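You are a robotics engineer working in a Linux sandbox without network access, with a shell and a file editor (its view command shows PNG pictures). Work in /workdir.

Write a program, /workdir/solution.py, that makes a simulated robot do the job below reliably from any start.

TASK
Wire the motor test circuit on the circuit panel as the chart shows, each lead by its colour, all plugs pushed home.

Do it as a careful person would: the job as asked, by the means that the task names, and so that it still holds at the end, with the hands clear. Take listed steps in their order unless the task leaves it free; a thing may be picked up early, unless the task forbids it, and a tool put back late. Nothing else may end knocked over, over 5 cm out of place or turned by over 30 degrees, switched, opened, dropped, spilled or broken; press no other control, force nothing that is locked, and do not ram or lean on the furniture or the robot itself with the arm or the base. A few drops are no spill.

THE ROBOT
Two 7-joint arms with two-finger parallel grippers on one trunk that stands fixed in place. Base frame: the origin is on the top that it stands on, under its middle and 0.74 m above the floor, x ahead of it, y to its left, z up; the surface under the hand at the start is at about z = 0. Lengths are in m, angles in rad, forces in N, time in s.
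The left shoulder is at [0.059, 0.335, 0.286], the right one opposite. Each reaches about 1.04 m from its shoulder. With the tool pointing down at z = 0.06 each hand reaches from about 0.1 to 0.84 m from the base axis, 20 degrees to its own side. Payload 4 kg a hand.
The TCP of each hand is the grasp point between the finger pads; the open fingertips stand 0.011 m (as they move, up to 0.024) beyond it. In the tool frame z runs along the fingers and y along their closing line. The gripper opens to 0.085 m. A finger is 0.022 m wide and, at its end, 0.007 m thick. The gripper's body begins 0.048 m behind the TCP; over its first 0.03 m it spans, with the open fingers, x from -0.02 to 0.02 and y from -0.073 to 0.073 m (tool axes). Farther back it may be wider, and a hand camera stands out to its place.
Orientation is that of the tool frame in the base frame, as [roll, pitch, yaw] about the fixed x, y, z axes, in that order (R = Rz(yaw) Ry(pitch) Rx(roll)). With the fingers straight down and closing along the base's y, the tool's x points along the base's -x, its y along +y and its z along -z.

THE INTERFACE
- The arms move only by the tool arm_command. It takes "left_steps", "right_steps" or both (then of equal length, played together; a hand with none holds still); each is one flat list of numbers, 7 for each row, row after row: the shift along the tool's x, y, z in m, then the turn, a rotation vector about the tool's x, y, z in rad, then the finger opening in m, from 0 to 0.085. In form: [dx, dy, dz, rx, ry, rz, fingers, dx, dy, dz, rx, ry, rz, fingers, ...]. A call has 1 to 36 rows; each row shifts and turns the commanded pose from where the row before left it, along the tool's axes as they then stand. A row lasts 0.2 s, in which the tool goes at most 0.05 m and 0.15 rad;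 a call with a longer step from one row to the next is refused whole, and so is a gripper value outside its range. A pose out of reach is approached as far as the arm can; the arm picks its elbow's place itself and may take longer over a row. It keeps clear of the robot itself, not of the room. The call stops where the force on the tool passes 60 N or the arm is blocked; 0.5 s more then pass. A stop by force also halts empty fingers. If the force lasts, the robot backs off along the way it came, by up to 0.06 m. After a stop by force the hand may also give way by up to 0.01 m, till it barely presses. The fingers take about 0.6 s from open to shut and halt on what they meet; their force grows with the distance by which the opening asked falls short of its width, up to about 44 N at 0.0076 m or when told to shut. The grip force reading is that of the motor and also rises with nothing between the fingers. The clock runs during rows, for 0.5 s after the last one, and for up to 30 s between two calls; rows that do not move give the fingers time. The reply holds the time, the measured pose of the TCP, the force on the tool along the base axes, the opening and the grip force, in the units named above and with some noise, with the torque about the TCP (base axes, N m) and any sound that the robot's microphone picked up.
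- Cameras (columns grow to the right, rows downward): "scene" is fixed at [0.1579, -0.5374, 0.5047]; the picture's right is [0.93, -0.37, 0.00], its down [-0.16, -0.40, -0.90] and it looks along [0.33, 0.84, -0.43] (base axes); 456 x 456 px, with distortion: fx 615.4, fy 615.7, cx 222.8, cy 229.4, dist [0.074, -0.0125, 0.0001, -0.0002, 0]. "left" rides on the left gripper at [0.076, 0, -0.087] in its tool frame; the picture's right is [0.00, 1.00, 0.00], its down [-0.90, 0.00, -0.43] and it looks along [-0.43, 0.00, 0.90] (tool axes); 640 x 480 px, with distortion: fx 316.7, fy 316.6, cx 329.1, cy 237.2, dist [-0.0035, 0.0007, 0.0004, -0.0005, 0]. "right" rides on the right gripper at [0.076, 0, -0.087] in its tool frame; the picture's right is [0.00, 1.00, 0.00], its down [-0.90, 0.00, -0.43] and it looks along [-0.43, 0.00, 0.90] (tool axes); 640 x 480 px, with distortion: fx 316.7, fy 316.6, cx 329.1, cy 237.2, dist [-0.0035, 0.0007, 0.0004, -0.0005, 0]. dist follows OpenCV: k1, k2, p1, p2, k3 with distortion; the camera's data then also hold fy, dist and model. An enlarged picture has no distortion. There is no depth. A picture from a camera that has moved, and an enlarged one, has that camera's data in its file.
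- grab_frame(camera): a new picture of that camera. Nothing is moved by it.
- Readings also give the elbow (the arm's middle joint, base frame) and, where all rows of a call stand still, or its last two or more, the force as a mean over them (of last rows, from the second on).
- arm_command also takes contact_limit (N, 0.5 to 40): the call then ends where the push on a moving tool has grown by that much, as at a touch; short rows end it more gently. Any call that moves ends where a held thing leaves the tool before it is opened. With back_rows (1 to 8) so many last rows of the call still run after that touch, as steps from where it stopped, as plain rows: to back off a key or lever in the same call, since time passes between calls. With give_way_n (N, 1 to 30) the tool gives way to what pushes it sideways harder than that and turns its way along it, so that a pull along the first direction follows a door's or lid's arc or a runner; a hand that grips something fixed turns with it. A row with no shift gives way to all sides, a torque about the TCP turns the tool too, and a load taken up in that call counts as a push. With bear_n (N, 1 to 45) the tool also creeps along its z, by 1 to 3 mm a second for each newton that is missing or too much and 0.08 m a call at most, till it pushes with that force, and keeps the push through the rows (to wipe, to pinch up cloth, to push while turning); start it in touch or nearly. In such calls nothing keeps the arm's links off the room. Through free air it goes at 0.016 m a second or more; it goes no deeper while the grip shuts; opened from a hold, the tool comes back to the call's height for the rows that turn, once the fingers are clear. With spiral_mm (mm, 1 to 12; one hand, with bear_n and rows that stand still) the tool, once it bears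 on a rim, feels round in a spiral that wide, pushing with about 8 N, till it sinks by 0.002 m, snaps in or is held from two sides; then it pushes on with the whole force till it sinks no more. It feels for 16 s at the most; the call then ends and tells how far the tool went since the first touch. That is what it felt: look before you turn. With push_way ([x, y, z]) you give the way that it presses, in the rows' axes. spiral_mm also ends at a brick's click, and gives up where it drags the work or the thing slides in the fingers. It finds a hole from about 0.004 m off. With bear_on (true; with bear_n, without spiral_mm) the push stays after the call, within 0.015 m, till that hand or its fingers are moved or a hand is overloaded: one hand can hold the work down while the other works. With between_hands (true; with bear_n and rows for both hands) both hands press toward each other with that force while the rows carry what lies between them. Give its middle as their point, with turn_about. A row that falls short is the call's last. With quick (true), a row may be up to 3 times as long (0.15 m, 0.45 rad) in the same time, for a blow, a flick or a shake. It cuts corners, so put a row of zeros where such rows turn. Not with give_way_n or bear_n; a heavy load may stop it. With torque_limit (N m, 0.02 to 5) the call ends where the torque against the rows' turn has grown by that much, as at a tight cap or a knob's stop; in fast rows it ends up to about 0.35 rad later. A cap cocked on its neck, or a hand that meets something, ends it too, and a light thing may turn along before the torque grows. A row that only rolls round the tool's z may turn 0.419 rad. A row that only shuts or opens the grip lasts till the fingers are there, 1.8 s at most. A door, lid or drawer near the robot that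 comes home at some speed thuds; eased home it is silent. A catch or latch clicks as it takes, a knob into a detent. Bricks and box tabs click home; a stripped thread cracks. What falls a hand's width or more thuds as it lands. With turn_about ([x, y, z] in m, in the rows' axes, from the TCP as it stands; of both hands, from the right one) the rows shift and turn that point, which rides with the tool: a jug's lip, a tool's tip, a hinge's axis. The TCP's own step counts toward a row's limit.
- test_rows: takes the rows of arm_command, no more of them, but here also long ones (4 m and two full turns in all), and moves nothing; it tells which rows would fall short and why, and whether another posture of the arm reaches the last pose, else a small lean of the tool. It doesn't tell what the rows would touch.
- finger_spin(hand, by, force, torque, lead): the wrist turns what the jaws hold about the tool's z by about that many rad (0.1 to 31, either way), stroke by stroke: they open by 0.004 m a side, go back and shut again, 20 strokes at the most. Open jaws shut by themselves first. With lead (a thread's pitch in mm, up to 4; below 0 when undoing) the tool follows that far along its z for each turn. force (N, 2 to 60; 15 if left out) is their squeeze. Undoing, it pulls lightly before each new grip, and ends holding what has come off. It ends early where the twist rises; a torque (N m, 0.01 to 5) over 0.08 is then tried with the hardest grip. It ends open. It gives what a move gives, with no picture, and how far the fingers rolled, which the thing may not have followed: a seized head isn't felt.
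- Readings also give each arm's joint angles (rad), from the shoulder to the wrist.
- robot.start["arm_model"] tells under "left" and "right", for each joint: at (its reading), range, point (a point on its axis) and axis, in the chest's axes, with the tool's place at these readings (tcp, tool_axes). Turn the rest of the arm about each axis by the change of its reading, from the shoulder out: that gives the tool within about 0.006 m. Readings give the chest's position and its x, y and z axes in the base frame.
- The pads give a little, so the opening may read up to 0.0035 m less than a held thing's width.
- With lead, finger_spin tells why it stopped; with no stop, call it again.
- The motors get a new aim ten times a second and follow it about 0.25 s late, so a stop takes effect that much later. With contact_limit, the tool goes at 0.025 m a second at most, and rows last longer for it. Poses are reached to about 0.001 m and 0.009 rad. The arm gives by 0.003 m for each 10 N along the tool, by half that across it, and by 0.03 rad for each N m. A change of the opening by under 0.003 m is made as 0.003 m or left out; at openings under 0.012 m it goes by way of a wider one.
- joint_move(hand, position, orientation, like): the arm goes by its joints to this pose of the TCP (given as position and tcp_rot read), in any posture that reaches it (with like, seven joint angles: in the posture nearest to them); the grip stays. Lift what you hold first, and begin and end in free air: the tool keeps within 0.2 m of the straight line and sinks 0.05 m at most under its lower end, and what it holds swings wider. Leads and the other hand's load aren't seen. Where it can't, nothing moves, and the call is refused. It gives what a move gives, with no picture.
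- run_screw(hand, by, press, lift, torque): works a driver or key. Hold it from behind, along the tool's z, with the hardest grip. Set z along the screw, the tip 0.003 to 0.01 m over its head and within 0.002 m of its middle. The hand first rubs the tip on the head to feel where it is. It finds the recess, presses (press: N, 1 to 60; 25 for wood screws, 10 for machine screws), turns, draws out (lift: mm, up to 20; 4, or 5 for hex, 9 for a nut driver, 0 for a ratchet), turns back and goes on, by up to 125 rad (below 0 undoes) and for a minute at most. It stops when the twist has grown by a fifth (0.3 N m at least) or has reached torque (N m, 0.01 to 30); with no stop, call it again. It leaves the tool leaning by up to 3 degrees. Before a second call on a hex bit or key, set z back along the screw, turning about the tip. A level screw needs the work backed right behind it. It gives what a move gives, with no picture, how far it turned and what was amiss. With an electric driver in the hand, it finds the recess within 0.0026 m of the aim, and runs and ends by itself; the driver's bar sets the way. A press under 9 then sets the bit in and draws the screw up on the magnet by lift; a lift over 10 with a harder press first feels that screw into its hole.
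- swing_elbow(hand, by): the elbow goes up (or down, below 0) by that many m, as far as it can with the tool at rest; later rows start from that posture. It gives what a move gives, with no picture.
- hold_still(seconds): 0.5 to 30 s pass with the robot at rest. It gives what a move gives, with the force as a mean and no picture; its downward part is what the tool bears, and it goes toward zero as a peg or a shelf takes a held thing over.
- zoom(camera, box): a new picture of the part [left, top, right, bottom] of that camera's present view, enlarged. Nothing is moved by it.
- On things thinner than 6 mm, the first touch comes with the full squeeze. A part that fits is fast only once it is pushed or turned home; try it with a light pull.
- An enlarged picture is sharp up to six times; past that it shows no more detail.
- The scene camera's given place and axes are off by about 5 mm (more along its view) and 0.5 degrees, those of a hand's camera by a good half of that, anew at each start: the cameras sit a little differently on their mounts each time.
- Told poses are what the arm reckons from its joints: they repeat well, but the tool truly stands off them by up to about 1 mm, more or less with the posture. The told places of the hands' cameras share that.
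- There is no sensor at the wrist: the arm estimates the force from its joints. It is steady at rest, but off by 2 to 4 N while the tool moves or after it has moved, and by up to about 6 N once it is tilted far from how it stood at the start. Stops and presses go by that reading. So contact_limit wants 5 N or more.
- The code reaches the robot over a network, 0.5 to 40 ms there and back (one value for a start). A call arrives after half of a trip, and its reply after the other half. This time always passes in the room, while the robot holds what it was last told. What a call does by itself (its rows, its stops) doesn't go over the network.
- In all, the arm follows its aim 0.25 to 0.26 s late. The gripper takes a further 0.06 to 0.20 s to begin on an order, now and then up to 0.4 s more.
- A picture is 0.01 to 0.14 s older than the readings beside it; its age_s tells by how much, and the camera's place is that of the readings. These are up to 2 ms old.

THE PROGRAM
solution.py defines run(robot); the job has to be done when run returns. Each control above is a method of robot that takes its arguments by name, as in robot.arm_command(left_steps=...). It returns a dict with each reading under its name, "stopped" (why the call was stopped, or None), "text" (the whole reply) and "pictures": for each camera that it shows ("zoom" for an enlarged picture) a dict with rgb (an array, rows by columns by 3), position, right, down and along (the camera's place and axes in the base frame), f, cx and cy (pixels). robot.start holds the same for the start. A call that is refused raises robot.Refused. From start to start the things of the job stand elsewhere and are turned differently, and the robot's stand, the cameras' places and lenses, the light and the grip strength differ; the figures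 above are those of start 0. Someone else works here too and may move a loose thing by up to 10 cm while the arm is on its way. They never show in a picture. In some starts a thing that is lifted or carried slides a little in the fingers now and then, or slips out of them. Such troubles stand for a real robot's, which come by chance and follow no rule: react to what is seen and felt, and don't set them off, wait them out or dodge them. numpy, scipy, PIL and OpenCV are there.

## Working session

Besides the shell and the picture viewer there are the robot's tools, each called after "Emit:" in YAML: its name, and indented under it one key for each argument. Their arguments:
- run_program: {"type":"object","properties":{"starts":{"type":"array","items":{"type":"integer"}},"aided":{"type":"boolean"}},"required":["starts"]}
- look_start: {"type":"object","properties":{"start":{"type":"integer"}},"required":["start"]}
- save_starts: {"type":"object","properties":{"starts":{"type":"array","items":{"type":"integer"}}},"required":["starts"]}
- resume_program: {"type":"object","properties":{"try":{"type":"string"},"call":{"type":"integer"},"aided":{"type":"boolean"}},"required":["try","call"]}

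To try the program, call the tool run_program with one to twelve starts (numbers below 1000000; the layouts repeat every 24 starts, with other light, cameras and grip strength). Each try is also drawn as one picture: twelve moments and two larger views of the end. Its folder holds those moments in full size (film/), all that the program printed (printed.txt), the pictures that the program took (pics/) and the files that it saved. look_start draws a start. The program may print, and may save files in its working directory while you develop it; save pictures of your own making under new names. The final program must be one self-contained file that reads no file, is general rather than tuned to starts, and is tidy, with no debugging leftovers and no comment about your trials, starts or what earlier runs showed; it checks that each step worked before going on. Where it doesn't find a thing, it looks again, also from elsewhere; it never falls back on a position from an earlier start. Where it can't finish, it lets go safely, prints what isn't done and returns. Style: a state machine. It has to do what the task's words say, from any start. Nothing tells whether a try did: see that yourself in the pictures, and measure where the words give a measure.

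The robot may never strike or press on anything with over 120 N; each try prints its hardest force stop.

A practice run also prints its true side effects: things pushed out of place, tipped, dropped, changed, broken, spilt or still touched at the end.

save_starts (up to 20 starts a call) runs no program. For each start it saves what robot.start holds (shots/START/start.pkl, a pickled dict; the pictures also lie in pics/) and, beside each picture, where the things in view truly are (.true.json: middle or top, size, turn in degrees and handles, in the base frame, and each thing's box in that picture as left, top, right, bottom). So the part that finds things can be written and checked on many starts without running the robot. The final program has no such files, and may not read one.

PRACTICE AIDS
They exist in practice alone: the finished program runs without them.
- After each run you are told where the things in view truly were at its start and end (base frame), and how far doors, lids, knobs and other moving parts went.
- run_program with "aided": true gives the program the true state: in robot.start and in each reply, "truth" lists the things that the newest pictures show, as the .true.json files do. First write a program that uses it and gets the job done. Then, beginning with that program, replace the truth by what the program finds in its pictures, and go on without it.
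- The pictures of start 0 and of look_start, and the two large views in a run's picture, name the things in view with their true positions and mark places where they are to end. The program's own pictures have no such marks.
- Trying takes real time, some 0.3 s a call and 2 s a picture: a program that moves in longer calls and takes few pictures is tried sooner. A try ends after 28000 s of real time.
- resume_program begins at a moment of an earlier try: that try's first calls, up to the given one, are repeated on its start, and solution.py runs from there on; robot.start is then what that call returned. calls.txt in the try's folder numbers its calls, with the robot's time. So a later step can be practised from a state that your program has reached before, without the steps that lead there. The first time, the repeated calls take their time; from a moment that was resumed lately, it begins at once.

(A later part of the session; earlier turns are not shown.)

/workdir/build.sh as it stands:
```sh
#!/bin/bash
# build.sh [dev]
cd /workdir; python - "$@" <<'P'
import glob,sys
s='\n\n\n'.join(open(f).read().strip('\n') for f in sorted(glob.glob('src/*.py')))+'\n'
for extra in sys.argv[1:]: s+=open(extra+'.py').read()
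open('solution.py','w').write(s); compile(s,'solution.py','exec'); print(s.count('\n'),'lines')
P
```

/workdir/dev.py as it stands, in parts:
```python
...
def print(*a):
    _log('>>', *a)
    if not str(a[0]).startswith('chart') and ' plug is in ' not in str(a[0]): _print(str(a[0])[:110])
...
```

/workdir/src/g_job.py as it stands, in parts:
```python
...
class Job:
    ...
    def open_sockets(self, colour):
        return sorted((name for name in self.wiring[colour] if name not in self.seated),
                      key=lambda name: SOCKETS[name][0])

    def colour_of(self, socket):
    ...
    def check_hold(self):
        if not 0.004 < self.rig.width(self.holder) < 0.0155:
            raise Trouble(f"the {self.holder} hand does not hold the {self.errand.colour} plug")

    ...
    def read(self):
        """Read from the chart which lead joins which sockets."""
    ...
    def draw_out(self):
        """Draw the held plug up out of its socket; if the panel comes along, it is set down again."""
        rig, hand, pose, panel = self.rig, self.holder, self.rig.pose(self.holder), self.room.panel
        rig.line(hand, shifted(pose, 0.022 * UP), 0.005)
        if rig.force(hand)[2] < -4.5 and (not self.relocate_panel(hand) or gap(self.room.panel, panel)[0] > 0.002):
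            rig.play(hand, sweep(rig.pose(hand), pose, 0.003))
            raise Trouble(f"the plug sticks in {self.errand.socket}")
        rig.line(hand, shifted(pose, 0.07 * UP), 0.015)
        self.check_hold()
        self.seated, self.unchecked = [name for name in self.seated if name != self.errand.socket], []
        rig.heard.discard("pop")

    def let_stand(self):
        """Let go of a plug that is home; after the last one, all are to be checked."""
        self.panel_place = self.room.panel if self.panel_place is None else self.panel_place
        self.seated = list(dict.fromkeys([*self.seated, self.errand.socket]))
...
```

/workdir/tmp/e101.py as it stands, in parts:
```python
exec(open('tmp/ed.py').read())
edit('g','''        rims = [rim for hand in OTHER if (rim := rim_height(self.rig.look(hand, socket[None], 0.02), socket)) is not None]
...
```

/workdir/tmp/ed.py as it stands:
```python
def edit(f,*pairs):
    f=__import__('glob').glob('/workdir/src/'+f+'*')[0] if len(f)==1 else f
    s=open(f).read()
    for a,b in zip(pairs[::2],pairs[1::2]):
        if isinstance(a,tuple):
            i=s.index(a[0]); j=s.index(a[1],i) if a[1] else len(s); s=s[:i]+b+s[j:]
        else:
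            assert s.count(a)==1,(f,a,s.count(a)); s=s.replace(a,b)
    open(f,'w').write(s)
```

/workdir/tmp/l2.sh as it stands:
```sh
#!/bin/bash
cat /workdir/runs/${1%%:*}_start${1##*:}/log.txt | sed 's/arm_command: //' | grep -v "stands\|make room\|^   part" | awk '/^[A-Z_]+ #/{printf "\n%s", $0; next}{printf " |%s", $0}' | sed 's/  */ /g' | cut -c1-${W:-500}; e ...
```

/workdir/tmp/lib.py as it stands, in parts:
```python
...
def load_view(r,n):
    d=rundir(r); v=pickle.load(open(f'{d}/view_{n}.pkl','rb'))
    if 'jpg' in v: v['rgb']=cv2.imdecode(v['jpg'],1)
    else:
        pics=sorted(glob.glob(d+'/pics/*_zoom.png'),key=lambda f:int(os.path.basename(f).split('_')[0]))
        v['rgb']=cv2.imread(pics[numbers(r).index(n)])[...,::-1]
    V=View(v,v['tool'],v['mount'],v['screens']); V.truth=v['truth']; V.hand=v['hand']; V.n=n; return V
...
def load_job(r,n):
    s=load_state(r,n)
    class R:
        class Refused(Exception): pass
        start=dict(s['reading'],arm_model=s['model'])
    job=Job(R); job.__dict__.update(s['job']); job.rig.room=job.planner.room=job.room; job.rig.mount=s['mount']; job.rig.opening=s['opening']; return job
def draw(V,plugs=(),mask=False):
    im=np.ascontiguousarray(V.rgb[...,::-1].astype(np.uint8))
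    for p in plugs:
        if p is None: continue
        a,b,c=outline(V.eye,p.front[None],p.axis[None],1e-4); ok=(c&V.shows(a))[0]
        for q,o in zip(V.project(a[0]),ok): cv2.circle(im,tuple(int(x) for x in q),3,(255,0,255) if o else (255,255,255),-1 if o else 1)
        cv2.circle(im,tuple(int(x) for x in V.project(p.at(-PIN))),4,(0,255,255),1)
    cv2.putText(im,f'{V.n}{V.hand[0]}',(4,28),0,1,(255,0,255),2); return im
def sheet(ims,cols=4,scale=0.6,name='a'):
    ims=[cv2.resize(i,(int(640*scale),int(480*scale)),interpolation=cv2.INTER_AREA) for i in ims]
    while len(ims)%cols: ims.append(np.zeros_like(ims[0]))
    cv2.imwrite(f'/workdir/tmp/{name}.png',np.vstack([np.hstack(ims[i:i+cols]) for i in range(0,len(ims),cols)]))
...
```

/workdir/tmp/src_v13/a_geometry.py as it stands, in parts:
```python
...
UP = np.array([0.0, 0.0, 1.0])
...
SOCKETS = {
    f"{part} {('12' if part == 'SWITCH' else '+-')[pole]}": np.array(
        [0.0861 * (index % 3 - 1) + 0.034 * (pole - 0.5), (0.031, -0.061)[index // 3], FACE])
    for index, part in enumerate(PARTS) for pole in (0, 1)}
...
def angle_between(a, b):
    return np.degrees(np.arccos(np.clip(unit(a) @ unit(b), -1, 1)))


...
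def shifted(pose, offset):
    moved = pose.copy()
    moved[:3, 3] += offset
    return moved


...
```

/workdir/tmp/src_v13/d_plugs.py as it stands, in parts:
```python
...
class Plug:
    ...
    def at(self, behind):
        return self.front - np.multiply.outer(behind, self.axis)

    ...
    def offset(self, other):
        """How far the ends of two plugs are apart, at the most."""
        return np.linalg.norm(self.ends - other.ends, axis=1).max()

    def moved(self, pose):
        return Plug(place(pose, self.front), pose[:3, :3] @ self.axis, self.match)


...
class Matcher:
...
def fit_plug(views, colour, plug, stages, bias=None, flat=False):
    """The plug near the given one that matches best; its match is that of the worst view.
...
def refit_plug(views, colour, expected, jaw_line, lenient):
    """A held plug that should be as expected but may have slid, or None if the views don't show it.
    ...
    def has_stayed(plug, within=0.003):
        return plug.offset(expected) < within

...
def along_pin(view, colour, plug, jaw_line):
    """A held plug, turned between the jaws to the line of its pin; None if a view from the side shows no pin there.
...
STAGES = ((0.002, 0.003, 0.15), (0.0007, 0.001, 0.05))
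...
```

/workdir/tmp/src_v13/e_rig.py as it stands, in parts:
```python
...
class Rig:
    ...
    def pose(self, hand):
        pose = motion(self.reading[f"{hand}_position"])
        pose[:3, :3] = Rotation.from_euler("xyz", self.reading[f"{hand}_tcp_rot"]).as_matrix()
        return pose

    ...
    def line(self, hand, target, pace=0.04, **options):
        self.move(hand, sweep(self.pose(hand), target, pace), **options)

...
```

View /workdir/tmp/a.png

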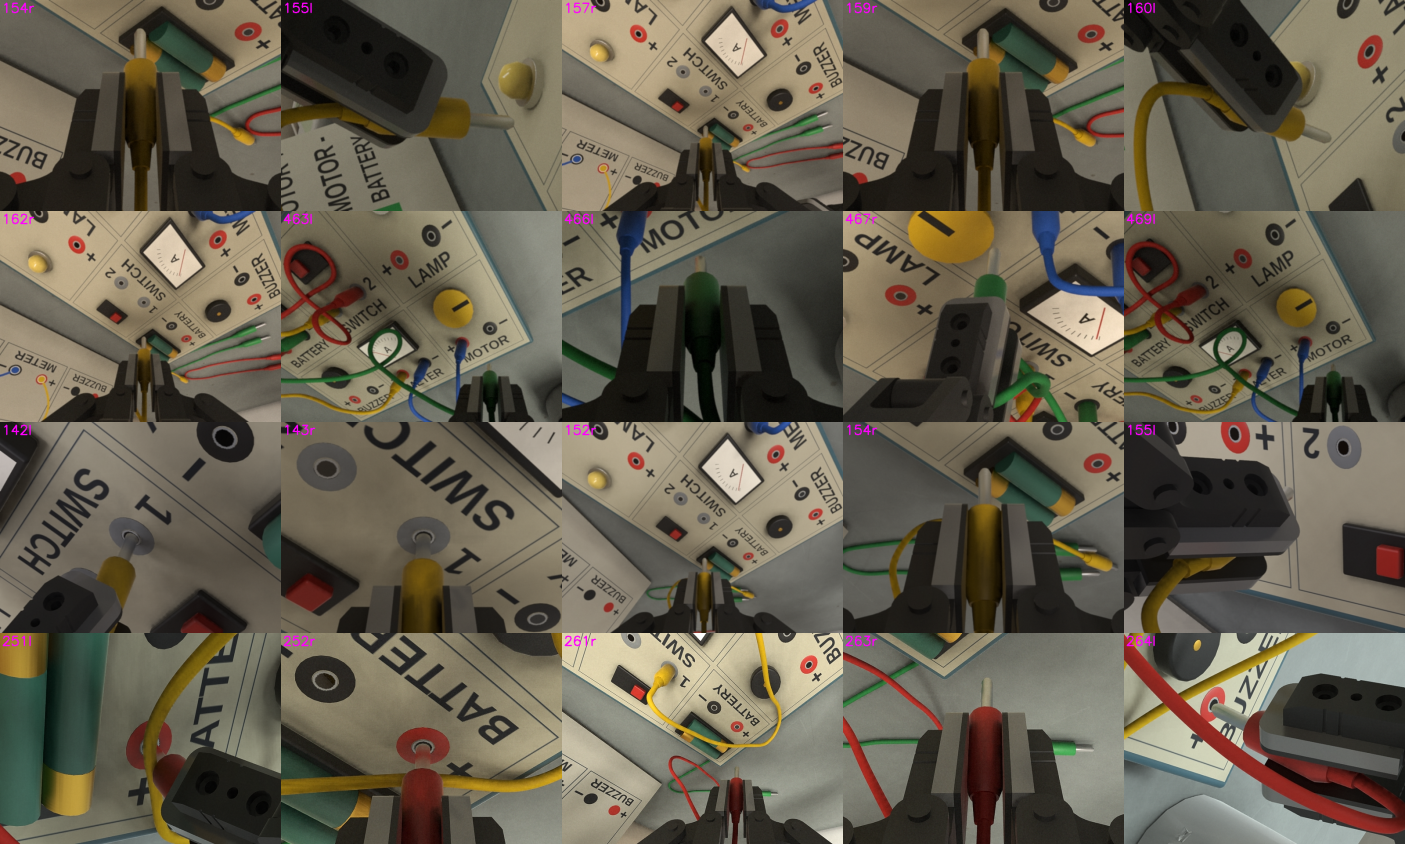

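```bash
cd /workdir && sed -n 1,260p src/d_plugs.py
```

```text
# ---------------------------------------------------------------- finding plugs

@dataclass
class Plug:
    """The middle of a sleeve's front face, the way its pin points, and how well it matched."""
    front: np.ndarray
    axis: np.ndarray
    match: float = 1.0

    def at(self, behind):
        return self.front - np.multiply.outer(behind, self.axis)

    @property
    def middle(self):
        return self.at(0.011)

    @property
    def ends(self):
        return self.at(np.array([-PIN, PLUG_BODY]))

    def offset(self, other):
        """How far the ends of two plugs are apart, at the most."""
        return np.linalg.norm(self.ends - other.ends, axis=1).max()

    def moved(self, pose):
        return Plug(place(pose, self.front), pose[:3, :3] @ self.axis, self.match)


# A plug's outline as (distance behind the front face, radius), and its front rim as cosines.
PROFILE = MM * np.array([(2, 5.5), (5, 5.5), (8, 5.5), (12, 5.5), (16, 5.5), (20, 5.5), (24, 5.0),
                         (26, 4.6), (29.5, 3.1), (32, 2.9), (35, 2.6), (39, 1.7)])
RIM = np.array([-0.75, -0.65, -0.55, 0.55, 0.65, 0.75])
ON_SLEEVE = np.r_[np.tile(PROFILE[:, 0] < 0.025, 2), np.ones(len(RIM))]


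def outline(eye, fronts, axes, reach):
    """For many plugs, points by reach inside and outside their outline, and which of them count."""
    sight = unit(fronts - 0.011 * axes - eye)
    along = (axes * sight).sum(-1, keepdims=True)
    side, onward = unit(np.cross(axes, sight) + 1e-9), unit(axes - along * sight + 1e-9)
    bulge = np.cross(axes, side) * np.where(along < 0, -1, 1)
    fronts, axes, side, onward, bulge = (each[:, None] for each in (fronts, axes, side, onward, bulge))
    behind, radius = np.tile(PROFILE, (2, 1)).T
    outward = side * np.repeat([1, -1], len(PROFILE))[:, None]
    flank = fronts - behind[:, None] * axes + radius[:, None] * outward
    rim = fronts + SLEEVE / 2 * (RIM[:, None] * side + np.sqrt(1 - RIM ** 2)[:, None] * bulge)
    flank_step = outward * np.minimum(reach, radius)[:, None]
    edge = np.concatenate([flank, rim], 1)
    step = np.concatenate([flank_step, np.broadcast_to(reach * onward, rim.shape)], 1)
    covered = np.sqrt((SLEEVE / 2) ** 2 - radius ** 2 + 1e-12) * np.abs(along)
    clear = (behind < 0.027) | ((behind - 0.023) * np.sqrt(1 - along ** 2) > covered)
    return edge - step, edge + step, np.concatenate([clear, np.ones(rim.shape[:2], bool)], 1)


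class Matcher:
    """Tells how well plugs near a given one match each view, at a sharpness in metres.

    The first view is trusted; the others may be out of line with it by a slack. Where another
    lead crosses a plug, that tells neither for nor against it.
    """

    def __init__(self, views, colour, near, sharpness, whole=False):
        self.parts = []
        for view in views:
            size = view.pixel_size(near.middle).item()
            reach = max(sharpness, 1.3 * size)
            inner, _, clear = outline(view.eye, near.front[None], near.axis[None], reach)
            if whole:
                weights = np.full(clear.shape[1], view.shows(near.at(np.array([-0.005, 0.03]))).all())
            else:
                weights = (clear & view.shows(inner))[0]
            if (weights * ON_SLEEVE).sum() > 5:
                skew = np.cross(view.eye - near.middle, views[0].eye - near.middle)
                tint = view.tint(colour, 0.55 * reach / size, close=size < 0.3 * MM)
                self.parts.append((view, tint, view.foreign(colour), reach, weights / weights.sum(),
                                   skew / (np.linalg.norm(skew) + 1e-6)))

    def __call__(self, fronts, axes, slack=0.0):
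        scores = []
        for view, tint, foreign, reach, weights, skew in self.parts:
            inner, outer, _ = outline(view.eye, fronts + slack * skew, axes, reach)
            inner, outer, covered = view.sample(tint, inner), view.sample(tint, outer), view.sample(foreign, inner)
            score = inner - outer - 0.7 * ON_SLEEVE * (1 - inner)
            scores.append((score + np.minimum(1.3 * covered, 1) * (0.1 - score)) @ weights)
        return np.array(scores)


def fit_plug(views, colour, plug, stages, bias=None, flat=False):
    """The plug near the given one that matches best; its match is that of the worst view.

    Each stage is a sharpness with a spread of place and of direction. A flat plug keeps its height.
    """
    slack = 0.0
    for sharpness, shift, turn in stages:
        matcher = Matcher(views, colour, plug, sharpness)
        if not matcher.parts:
            return Plug(plug.front, plug.axis, 0.0)
        ways = frame(plug.middle, plug.axis, UP)[:3, :3].T * [[not flat], [1], [1]]

        def unpack(x):
            axes = unit(plug.axis + x[:, 3:5] @ ways[:2])
            return plug.middle + x[:, :3] @ ways + 0.011 * axes, axes, x[:, 5:]

        def score(x):
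            fronts, axes, slacks = unpack(x)
            total = matcher(fronts, axes, slacks).mean(0) - 0.02 * (slacks[:, 0] / 0.0025) ** 4
            return total + (bias(fronts, axes) if bias else 0)

        best = climb(score, [0] * 5 + [slack], [shift] * 3 + [turn] * 2 + [0.7 * MM])
        fronts, axes, slacks = unpack(best[None])
        plug, slack = Plug(fronts[0], axes[0], matcher(fronts, axes, slacks).min()), best[5]
    return plug


def refit_plug(views, colour, expected, jaw_line, lenient):
    """A held plug that should be as expected but may have slid, or None if the views don't show it.

    A poor match, or, if lenient, one view alone, can only confirm that the plug has stayed.
    """
    def is_sure(plug):
        return plug.match > 0.55 and len(Matcher(views, colour, plug, MM).parts) == len(views)

    def has_stayed(plug, within=0.003):
        return plug.offset(expected) < within

    def bias(fronts, axes):
        slid = np.linalg.norm(fronts - expected.front, axis=1) / 0.002
        turned = np.linalg.norm(axes - expected.axis, axis=1) / 0.08
        return -0.02 * (np.log1p(slid ** 2) + np.log1p(turned ** 2)) - 10 * (axes @ jaw_line) ** 2

    first = fit_plug(views, colour, expected, STAGES, bias)
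    if first.match > 0.45 and has_stayed(first):
        return first
    grip = expected.at(0.012)
    starts = (Plug(grip + 0.012 * axis, axis)
              for axis in (rotate(expected.axis, jaw_line, turn) for turn in (0, -20, 20, -40, 40)))
    fits = [fit_plug(views, colour, start, ((0.003, 0.005, 0.2), *STAGES), bias) for start in starts]
    if sure := list(filter(is_sure, [first, *fits])):
        return max(sure, key=lambda plug: plug.match)
    if first.match > 0.25 and has_stayed(first):
        return first
    if first.match > 0.12 and has_stayed(first, 0.006) and fit_plug(views[:1], colour, first, STAGES[1:]).match > 0.65:
        return first
    for view in views if lenient else ():
        plug = fit_plug([view], colour, expected, STAGES[1:], bias)
        if plug.match > 0.45 and has_stayed(plug):
            return plug
    return None


def along_pin(view, colour, plug, jaw_line):
    """A held plug, turned between the jaws to the line of its pin; None if a view from the side shows no pin there.

    The pin is a smooth strip without a lead's colour between two straight edges.
    """
    if not view.shows(plug.at(np.array([-0.004, -0.014]))).all():
        return None
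    turns, half = np.arange(-15, 16), 8
    axes = np.array([rotate(plug.axis, jaw_line, turn) for turn in turns])
    sides = unit(np.cross(axes, plug.front - view.eye))
    along, aside = np.arange(3, 14.1, 0.5)[:, None, None] * MM, np.arange(-14, 15)[:, None] * MM / 4
    points = plug.front + along * axes[:, None, None] + aside * sides[:, None, None]
    smooth = cv2.GaussianBlur(view.rgb, (0, 0), 0.2 * MM / view.pixel_size(plug.front).item())
    strips, tint = (view.sample(image, points.reshape(-1, len(aside), 3)).reshape(*points.shape[:3], -1)
                    for image in (smooth, np.maximum(view.tint(colour), view.foreign(colour))))
    lengthwise, crosswise = (np.linalg.norm(np.gradient(strips, axis=axis), axis=-1) for axis in (1, 2))
    edge = np.tanh(np.maximum(crosswise - lengthwise, 0) / 8).mean(1)
    flaws = (1.5 * np.tanh(lengthwise / 24) + (tint[..., 0] > 0.8)).mean(1)
    scores = np.max([np.sqrt(edge[:, at - half] * edge[:, at + half]) - flaws[:, at - 6:at + 7].mean(1)
                     - 0.004 * (at - 14) ** 2 for at in range(9, 20)], axis=0) - 0.06 * np.log1p((turns / 8) ** 2)
    return Plug(plug.front, axes[scores.argmax()], plug.match) if scores.max() > 0.25 else None


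def standing_height(view, colour, socket):
    """How far an upright plug in a socket is from home and how well it matches; NaN if the place is hidden."""
    aside = unit(np.cross(view.eye - socket, UP))
    heights, shifts = grid(np.arange(-0.002, PIN, MM / 2), np.arange(-2, 2.1, 0.5) * MM).reshape(-1, 3).T[:2]
    matcher = Matcher([view], colour, Plug(socket + MM * UP, -UP), MM)
    if not matcher.parts:
        return np.nan, np.nan
    fronts = socket + np.outer(heights, UP) + np.outer(shifts, aside)
    scores = matcher(fronts, np.tile(-UP, (len(fronts), 1)))[0] - 10 * np.abs(heights)
    return heights[scores.argmax()], scores.max()


def edge_strength(view, shade, arcs, outward):
    """For each arc, how much the colour changes across it, alike along most of its length."""
    steps = view.sample(shade, arcs + 0.3 * MM * outward) - view.sample(shade, arcs - 0.3 * MM * outward)
    steps = (steps * unit(np.median(steps, axis=1, keepdims=True) + 1e-6)).sum(-1)
    return np.sort(steps, axis=1)[:, len(outward) // 5:len(outward) // 2].mean(1)


def rim_height(view, colour, socket):
    """How high the rim of a plug that is all but home stands over its collar; None unless both show clearly.

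    The plug's colour begins at its rim, which tells that from the edge of its shadow.
    """
    toward = azimuth(view.eye - socket)
    arc = np.array([heading(toward + turn) for turn in range(-84, 85, 4)])
    if angle_between(view.eye - socket, UP) < 22 or view.shows(socket + (COLLAR + MM) * arc).mean() < 0.85:
        return None
    shade = np.log(cv2.GaussianBlur(view.rgb, (0, 0), 1.1) + 8)
    middles = socket + grid(*[np.arange(-12, 13) * 0.1 * MM] * 2).reshape(-1, 1, 3)
    collars = edge_strength(view, shade, middles + COLLAR * arc, arc)
    heights, arc = np.arange(-5, 51) * 0.1 * MM, arc[6:-6]
    rims = middles[collars.argmax()] + 0.0052 * arc + heights[:, None, None] * UP
    edges = np.max([edge_strength(view, shade, rims + aside * heading(toward + 90), arc)
                    for aside in np.arange(-2, 3) * MM / 4], axis=0)
    least = np.maximum(np.maximum(edges[:-2], edges[2:]), max(0.15, 0.65 * edges.max()))
    peaks = 1 + np.flatnonzero(edges[1:-1] >= least)
    if collars.max() < 0.19 or not len(peaks):
        return None
    coloured = np.median(view.sample(view.tint(colour, close=True), rims[peaks] + 0.0015 * UP), axis=1) > 0.3
    return heights[peaks[coloured.argmax()]]


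@dataclass
class Evidence:
    """What the views have shown of one socket: the heights of a plug in it, rough and exact, or that none is."""
    heights: list = field(default_factory=list)
    rims: list = field(default_factory=list)
    misses: int = 0

    def add(self, view, colour, panel, name):
        socket = place(panel, SOCKETS[name])
        height, match = standing_height(view, colour, socket)
        if match > 0.4:
            self.heights.append(height)
            if (rim := rim_height(view, colour, socket)) is not None:
                self.rims.append(rim)
        elif np.isfinite(find_discs(view, panel, [SOCKETS[name]], COLLAR)).all():
            self.misses += 3
        elif match < 0.2:
            self.misses += 1

    def is_gone(self, lead):
        return self.misses >= len(self.heights) + lead

    @property
    def is_in(self):
        return not self.is_gone(2) and min(self.heights, default=0) < 0.0055

    @property
    def votes(self):
        """In how many views the rim stood too high, and in how many right down."""
        high = sum(rim > PROUD for rim in self.rims)
        return high, len(self.rims) - high

    @property
    def is_proud(self):
        high, down = self.votes
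        return high >= max(down, 1)

    def is_enough(self, snapped):
        """Whether the socket is known to be empty or to hold a plug, and how high that stands if it has snapped in."""
        high, down = self.votes
        doubtful = high > 0 or min(self.heights, default=0) > PROUD
        measured = self.is_in and abs(high - down) >= (2 if doubtful else 1)
        return self.is_gone(3) or len(self.heights) > 1 and (measured or not snapped)
```

```bash
cd /workdir && export OMP_NUM_THREADS=1 OPENBLAS_NUM_THREADS=1; python - <<'P'
exec(open('/workdir/tmp/lib.py').read())
ims=[]
for r,s,pairs,col in (('058:428',150,((154,155),(159,160),(164,165)),'yellow'),('058:428',460,((466,467),),'green')):
    j=load_job(r,s)
    for a,b in pairs:
        V=[load_view(r,a),load_view(r,b)]; pose=V[0].tool; exp=j.held.moved(pose)
        p=refit_plug(V,col,exp,pose[:3,1],False)
        f=fit_plug(V,col,exp,STAGES)
        T=[t for t in V[0].truth if t['name']==col+' plug']; t=min(T,key=lambda t:np.linalg.norm(np.array(t['centre'])-exp.middle))
        print(a,'refit',p and (round(p.match,2),round(p.offset(exp)*1000,1), round(angle_between(p.axis,exp.axis))),'free',round(f.match,2),round(f.offset(exp)*1000,1),'true off',((exp.at(0.0095)-t['centre'])*1000).round(1),t.get('tilt'), 'pin', p and bool(along_pin(V[1],col,p,pose[:3,1])), 'single',[round(fit_plug([v],col,exp,STAGES).match,2) for v in V])
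        ims+= [draw(V[1],[exp]),draw(V[1],[p or f])]
sheet(ims,4,0.55)
P
```

```text
154 refit None free 0.39 4.3 true off [-0.5 -0.8  1.2] 5 pin None single [np.float64(0.42), np.float64(0.6)]
159 refit None free 0.38 4.8 true off [-0.6 -0.8  0.8] 5 pin None single [np.float64(0.41), np.float64(0.41)]
164 refit None free 0.39 4.4 true off [-1.5 -0.8  0.8] 5 pin None single [np.float64(0.42), np.float64(0.55)]
466 refit None free 0.48 7.1 true off [ 1.3 -1.7  1.5] 5 pin None single [np.float64(0.48), np.float64(0.82)]
```

View /workdir/tmp/a.png

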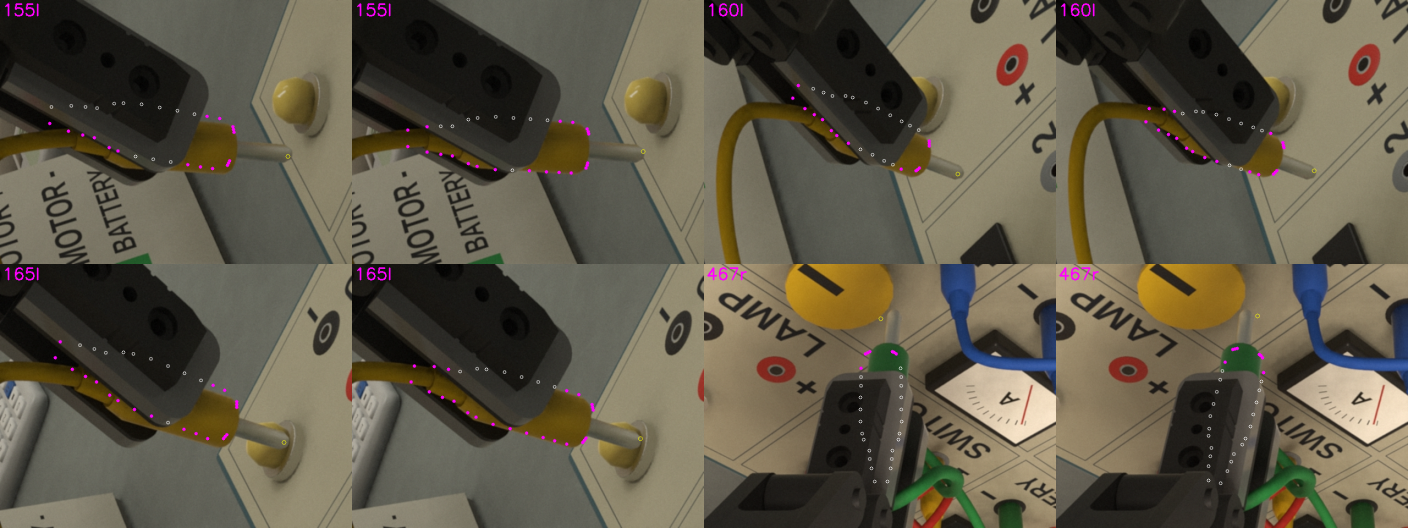

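```bash
cd /workdir && export OMP_NUM_THREADS=1 OPENBLAS_NUM_THREADS=1; python - <<'P'
exec(open('tmp/ed.py').read())
edit('g','''        return sorted((name for name in self.wiring[colour] if name not in self.seated),
                      key=lambda name: SOCKETS[name][0])
''','''        """A lead's empty sockets, first the one nearer to the leads, unless its plug had to come out again."""
        return sorted((name for name in self.wiring[colour] if name not in self.seated),
                      key=lambda name: SOCKETS[name][0] + 0.05 * self.retaken.count(name))
''','''        rig.line(hand, shifted(pose, 0.07 * UP), 0.015)
        self.check_hold()
        self.seated, self.unchecked = [name for name in self.seated if name != self.errand.socket], []
        rig.heard.discard("pop")
''','''        rig.heard.discard("pop")
        rig.line(hand, shifted(pose, 0.07 * UP), 0.015)
        self.check_hold()
        self.seated, self.unchecked = [name for name in self.seated if name != self.errand.socket], []
''')
edit('d','''    if first.match > 0.25 and has_stayed(first):
        return first
''','''    if first.match > 0.25 and has_stayed(first) or lenient and first.match > 0.35 and has_stayed(first, 0.007):
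        return first
''','''    A poor match, or, if lenient, one view alone, can only confirm that the plug has stayed.
''','''    A poor match, or, if lenient, one view alone, can only confirm that the plug has about stayed.
''')
P
awk 'length>120' src/*.py; python - <<'P'
exec(open('/workdir/tmp/lib.py').read())
for r,s,pairs,col in (('058:428',150,((154,155),(159,160),(164,165)),'yellow'),('058:428',460,((466,467),),'green'),('058:421',133,((154,155),),'yellow'),('058:424',242,((263,264),),'red')):
    j=load_job(r,s)
    for a,b in pairs:
        V=[load_view(r,a),load_view(r,b)]; pose=V[0].tool; exp=j.held.moved(pose)
        p=refit_plug(V,col,exp,pose[:3,1],True)
        q=p and along_pin(V[1],col,p,pose[:3,1])
        T=[t for t in V[0].truth if t['name']==col+' plug']; t=min(T,key=lambda t:np.linalg.norm(np.array(t['centre'])-exp.middle))
        print(r,a,'refit',p and (round(p.match,2),round(p.offset(exp)*1000,1), round(angle_between(p.axis,exp.axis))),'pin',q and (((q.at(0.0095)-t['centre'])*1000).round(1), round(angle_between(q.axis,-UP))),t.get('tilt'))
P
W=260 tmp/l2.sh 058:418 | grep -A14 "yellow plug is in SWITCH 1" | cut -c1-260 | head -24
```

```text
058:428 154 refit (np.float64(0.39), np.float64(4.2), 6) pin (array([ 0.3, -0.1,  0.2]), 4) 5
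058:428 159 refit (np.float64(0.38), np.float64(4.6), 6) pin (array([ 0.4,  0.2, -0.4]), 5) 5
058:428 164 refit (np.float64(0.39), np.float64(4.3), 6) pin (array([-0.5,  0.1, -0.4]), 5) 5
058:428 466 refit (np.float64(0.39), np.float64(3.9), 3) pin None 5
058:421 154 refit None pin None 10
058:424 263 refit None pin None 1
LET_STAND #150 t=286 |>> yellow plug is in SWITCH 1
WATCH #153 t=291 | panel [ 237. -116.8] -90.8 | panel [ 238. -116.2] -90.8 | panel [ 236.8 -116.4] -90.9 | panel [ 236.3 -116.2] -90.8 | unroll left [ 1.1 0.4 1. 1.6 -0.3 1.2 -1.6] [ 0.4 0.3 -0. 1.5 0. 1.3 -2. ] | panel [ 238.7 -116.1] -90.8 | unroll right [ 1
UNPLUG #190 t=391 | panel [ 238.4 -116.6] -90.8 | #198 ['heard: pop']
LAY_DOWN #201 t=432
WATCH #210 t=457 | panel [ 236.9 -116.9] -90.8 | yellow SWITCH 1 [0.335 0.19 0.006] az 140 el 0 m 0.60 ('left', 1, 0, 0, 0, 0.007) True {'r': 2, 'y': 2, 'g': 2}
APPROACH #218 t=479 | [0.335 0.19 0.006] az 139 el 0 m 0.57 err [ 0.5 -0.5 -0.5] tilt 0/90
PICK #220 t=484 | w 10.8
HAND_OVER #224 t=493 | meet [0.36 0.15 0.227] (0, 20) | held [-4. 20.1] ang 88 moved [-0.8 0.3] 2 m 0.63 w 10.8 err [-0.8 -1.3 -0.1] tilt 27/66
INSERT #233 t=506 | panel [ 237.7 -116.5] -90.8 | held [ 4.9 36.9] ang 22 moved [0.4 0.4] 2 m 0.75 w 10.8 err [ 0.7 -0.6 0.4] tilt 88/2 | probe 0.3 0.1 12.8 | feel True cam -196 | sleeve None #243 | #245 ['heard: snap'] | home True n4 [ 0.9 -0.6 -3.7] F [2.4 3
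LET_STAND #250 t=529 |>> yellow plug is in SWITCH 1
WATCH #253 t=534 | panel [ 236.6 -116.1] -90.8 | yellow METER + [0.321 0.1 0.006] az 118 el 0 m 0.57 ('left', 1, 0, 0, 0, 0.007) True {'r': 2, 'y': 1, 'g': 2}
APPROACH #258 t=542 | [0.321 0.1 0.006] az 117 el 0 m 0.54 err [ 0.3 0.3 -0.5] tilt 0/90
PICK #260 t=546 | w 10.8
HAND_OVER #264 t=555 | meet [0.36 0.112 0.187] (0, 20) | held [-5.3 20.3] ang 88 moved [-1.4 0.1] 2 m 0.68 w 10.8 err [-0.7 -0.7 0.5] tilt 27/65
INSERT #273 t=568 | wind 115 | panel [ 237.9 -117.4] -90.8 | held not seen | wind 115 | panel [ 237.9 -117.4] -90.7 | held [ 4.6 34.6] ang 21 moved [ 0.9 -0.7] 1 m 0.46 w 10.8 err [0.1 0.2 1.9] tilt 88/3 | wind 147 | panel [ 237.7 -117.2] -90.8 | no view left 
LET_STAND #315 t=622 |>> yellow plug is in METER +
WATCH #319 t=628 | panel [ 236.9 -116.8] -90.8 | red BATTERY + [0.218 0.227 0.006] az -144 el 0 m 0.67 ('left', 1, 10, -8, -10, 0.007) True {'r': 2, 'g': 2}
APPROACH #325 t=637 | [0.217 0.226 0.006] az -144 el 0 m 0.67 err [ 0.9 0.9 -0.5] tilt 0/90
PICK #328 t=650 | w 10.8
HAND_OVER #333 t=660 | meet [0.36 0.108 0.191] (0, 20) | held [-4.7 23.6] ang 78 moved [-1.3 0.8] 2 m 0.71 w 10.8 err [-0.8 -0.4 -0.1] tilt 27/64
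INSERT #344 t=679 | panel [ 237.1 -116.5] -90.9 | held [ 5. 37.4] ang 18 moved [ 0.5 -0.3] 1 m 0.59 w 10.8 err [-0.2 0.1 0.8] tilt 89/1 | probe -0.0 0.1 11.9 | feel True cam -166 | sleeve None #353 | #355 ['heard: snap'] | home True n4 [ 0.1 -0.3 -3.3] F [3.7 
LET_STAND #414 t=777 |>> red plug is in BATTERY +
WATCH #417 t=782 | panel [ 236.9 -117.3] -90.8 | red SWITCH 2 [0.161 0.139 0.006] az 152 el 0 m 0.60 ('left', 1, 10, 0, 0, 0.007) True {'r': 1, 'g': 2}
APPROACH #423 t=793 | [0.162 0.139 0.006] az 151 el 0 m 0.59 err [ 0.8 0. -0.5] tilt 0/90
```

```bash
cd /workdir && mkdir -p tmp/src_v14 && cp src/*.py tmp/src_v14/ && ./build.sh && cp solution.py tmp/final_v14.py && grep -n "open(\|pickle\|truth\|_log\|development" solution.py; python -m pyflakes solution.py 2>&1 | head; sed -n 1,40p solution.py
```

```text
2753 lines
python3.13: No module named pyflakes
"""Wire the motor test circuit as the chart shows.

A plug lies flat but has to go in upright, so one hand picks it up by the front of
its sleeve, and the other takes it over from behind and pushes it into its socket.

The states of the job (see Job):
    first            survey -> seek_chart -> calibrate -> read
    for each plug    watch -> approach -> pick -> hand_over -> insert -> let_stand
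    when needed      shove, lay_down, unplug, and recover after any step that has failed
    last             inspect; press for a plug that is not home, put_back for a panel that has been dragged
"""
import contextlib
import functools
import heapq
import itertools
from dataclasses import dataclass, field

import cv2
import numpy as np
from scipy.optimize import least_squares
from scipy.spatial.distance import cdist
from scipy.spatial.transform import Rotation

MM = 0.001
UP = np.array([0.0, 0.0, 1.0])
OTHER = {"left": "right", "right": "left"}

# The panel, in its own axes: x to its right, y to its far edge, z up from the table.
PANEL_HALF = np.array([0.136, 0.099])
FACE = 0.040
PARTS = ("BATTERY", "SWITCH", "LAMP", "BUZZER", "METER", "MOTOR")
SOCKETS = {
    f"{part} {('12' if part == 'SWITCH' else '+-')[pole]}": np.array(
        [0.0861 * (index % 3 - 1) + 0.034 * (pole - 0.5), (0.031, -0.061)[index // 3], FACE])
    for index, part in enumerate(PARTS) for pole in (0, 1)}
COLLAR = 0.0075
# Middle and half size of the part that belongs to each pair of sockets.
PART_PLACES = MM * np.array([(-86, 68, 30, 17), (0, 68, 16, 10), (86, 68, 8, 8),
                             (-86, -24, 13, 13), (0, -24, 27, 18), (86, -24, 17, 17)])
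```

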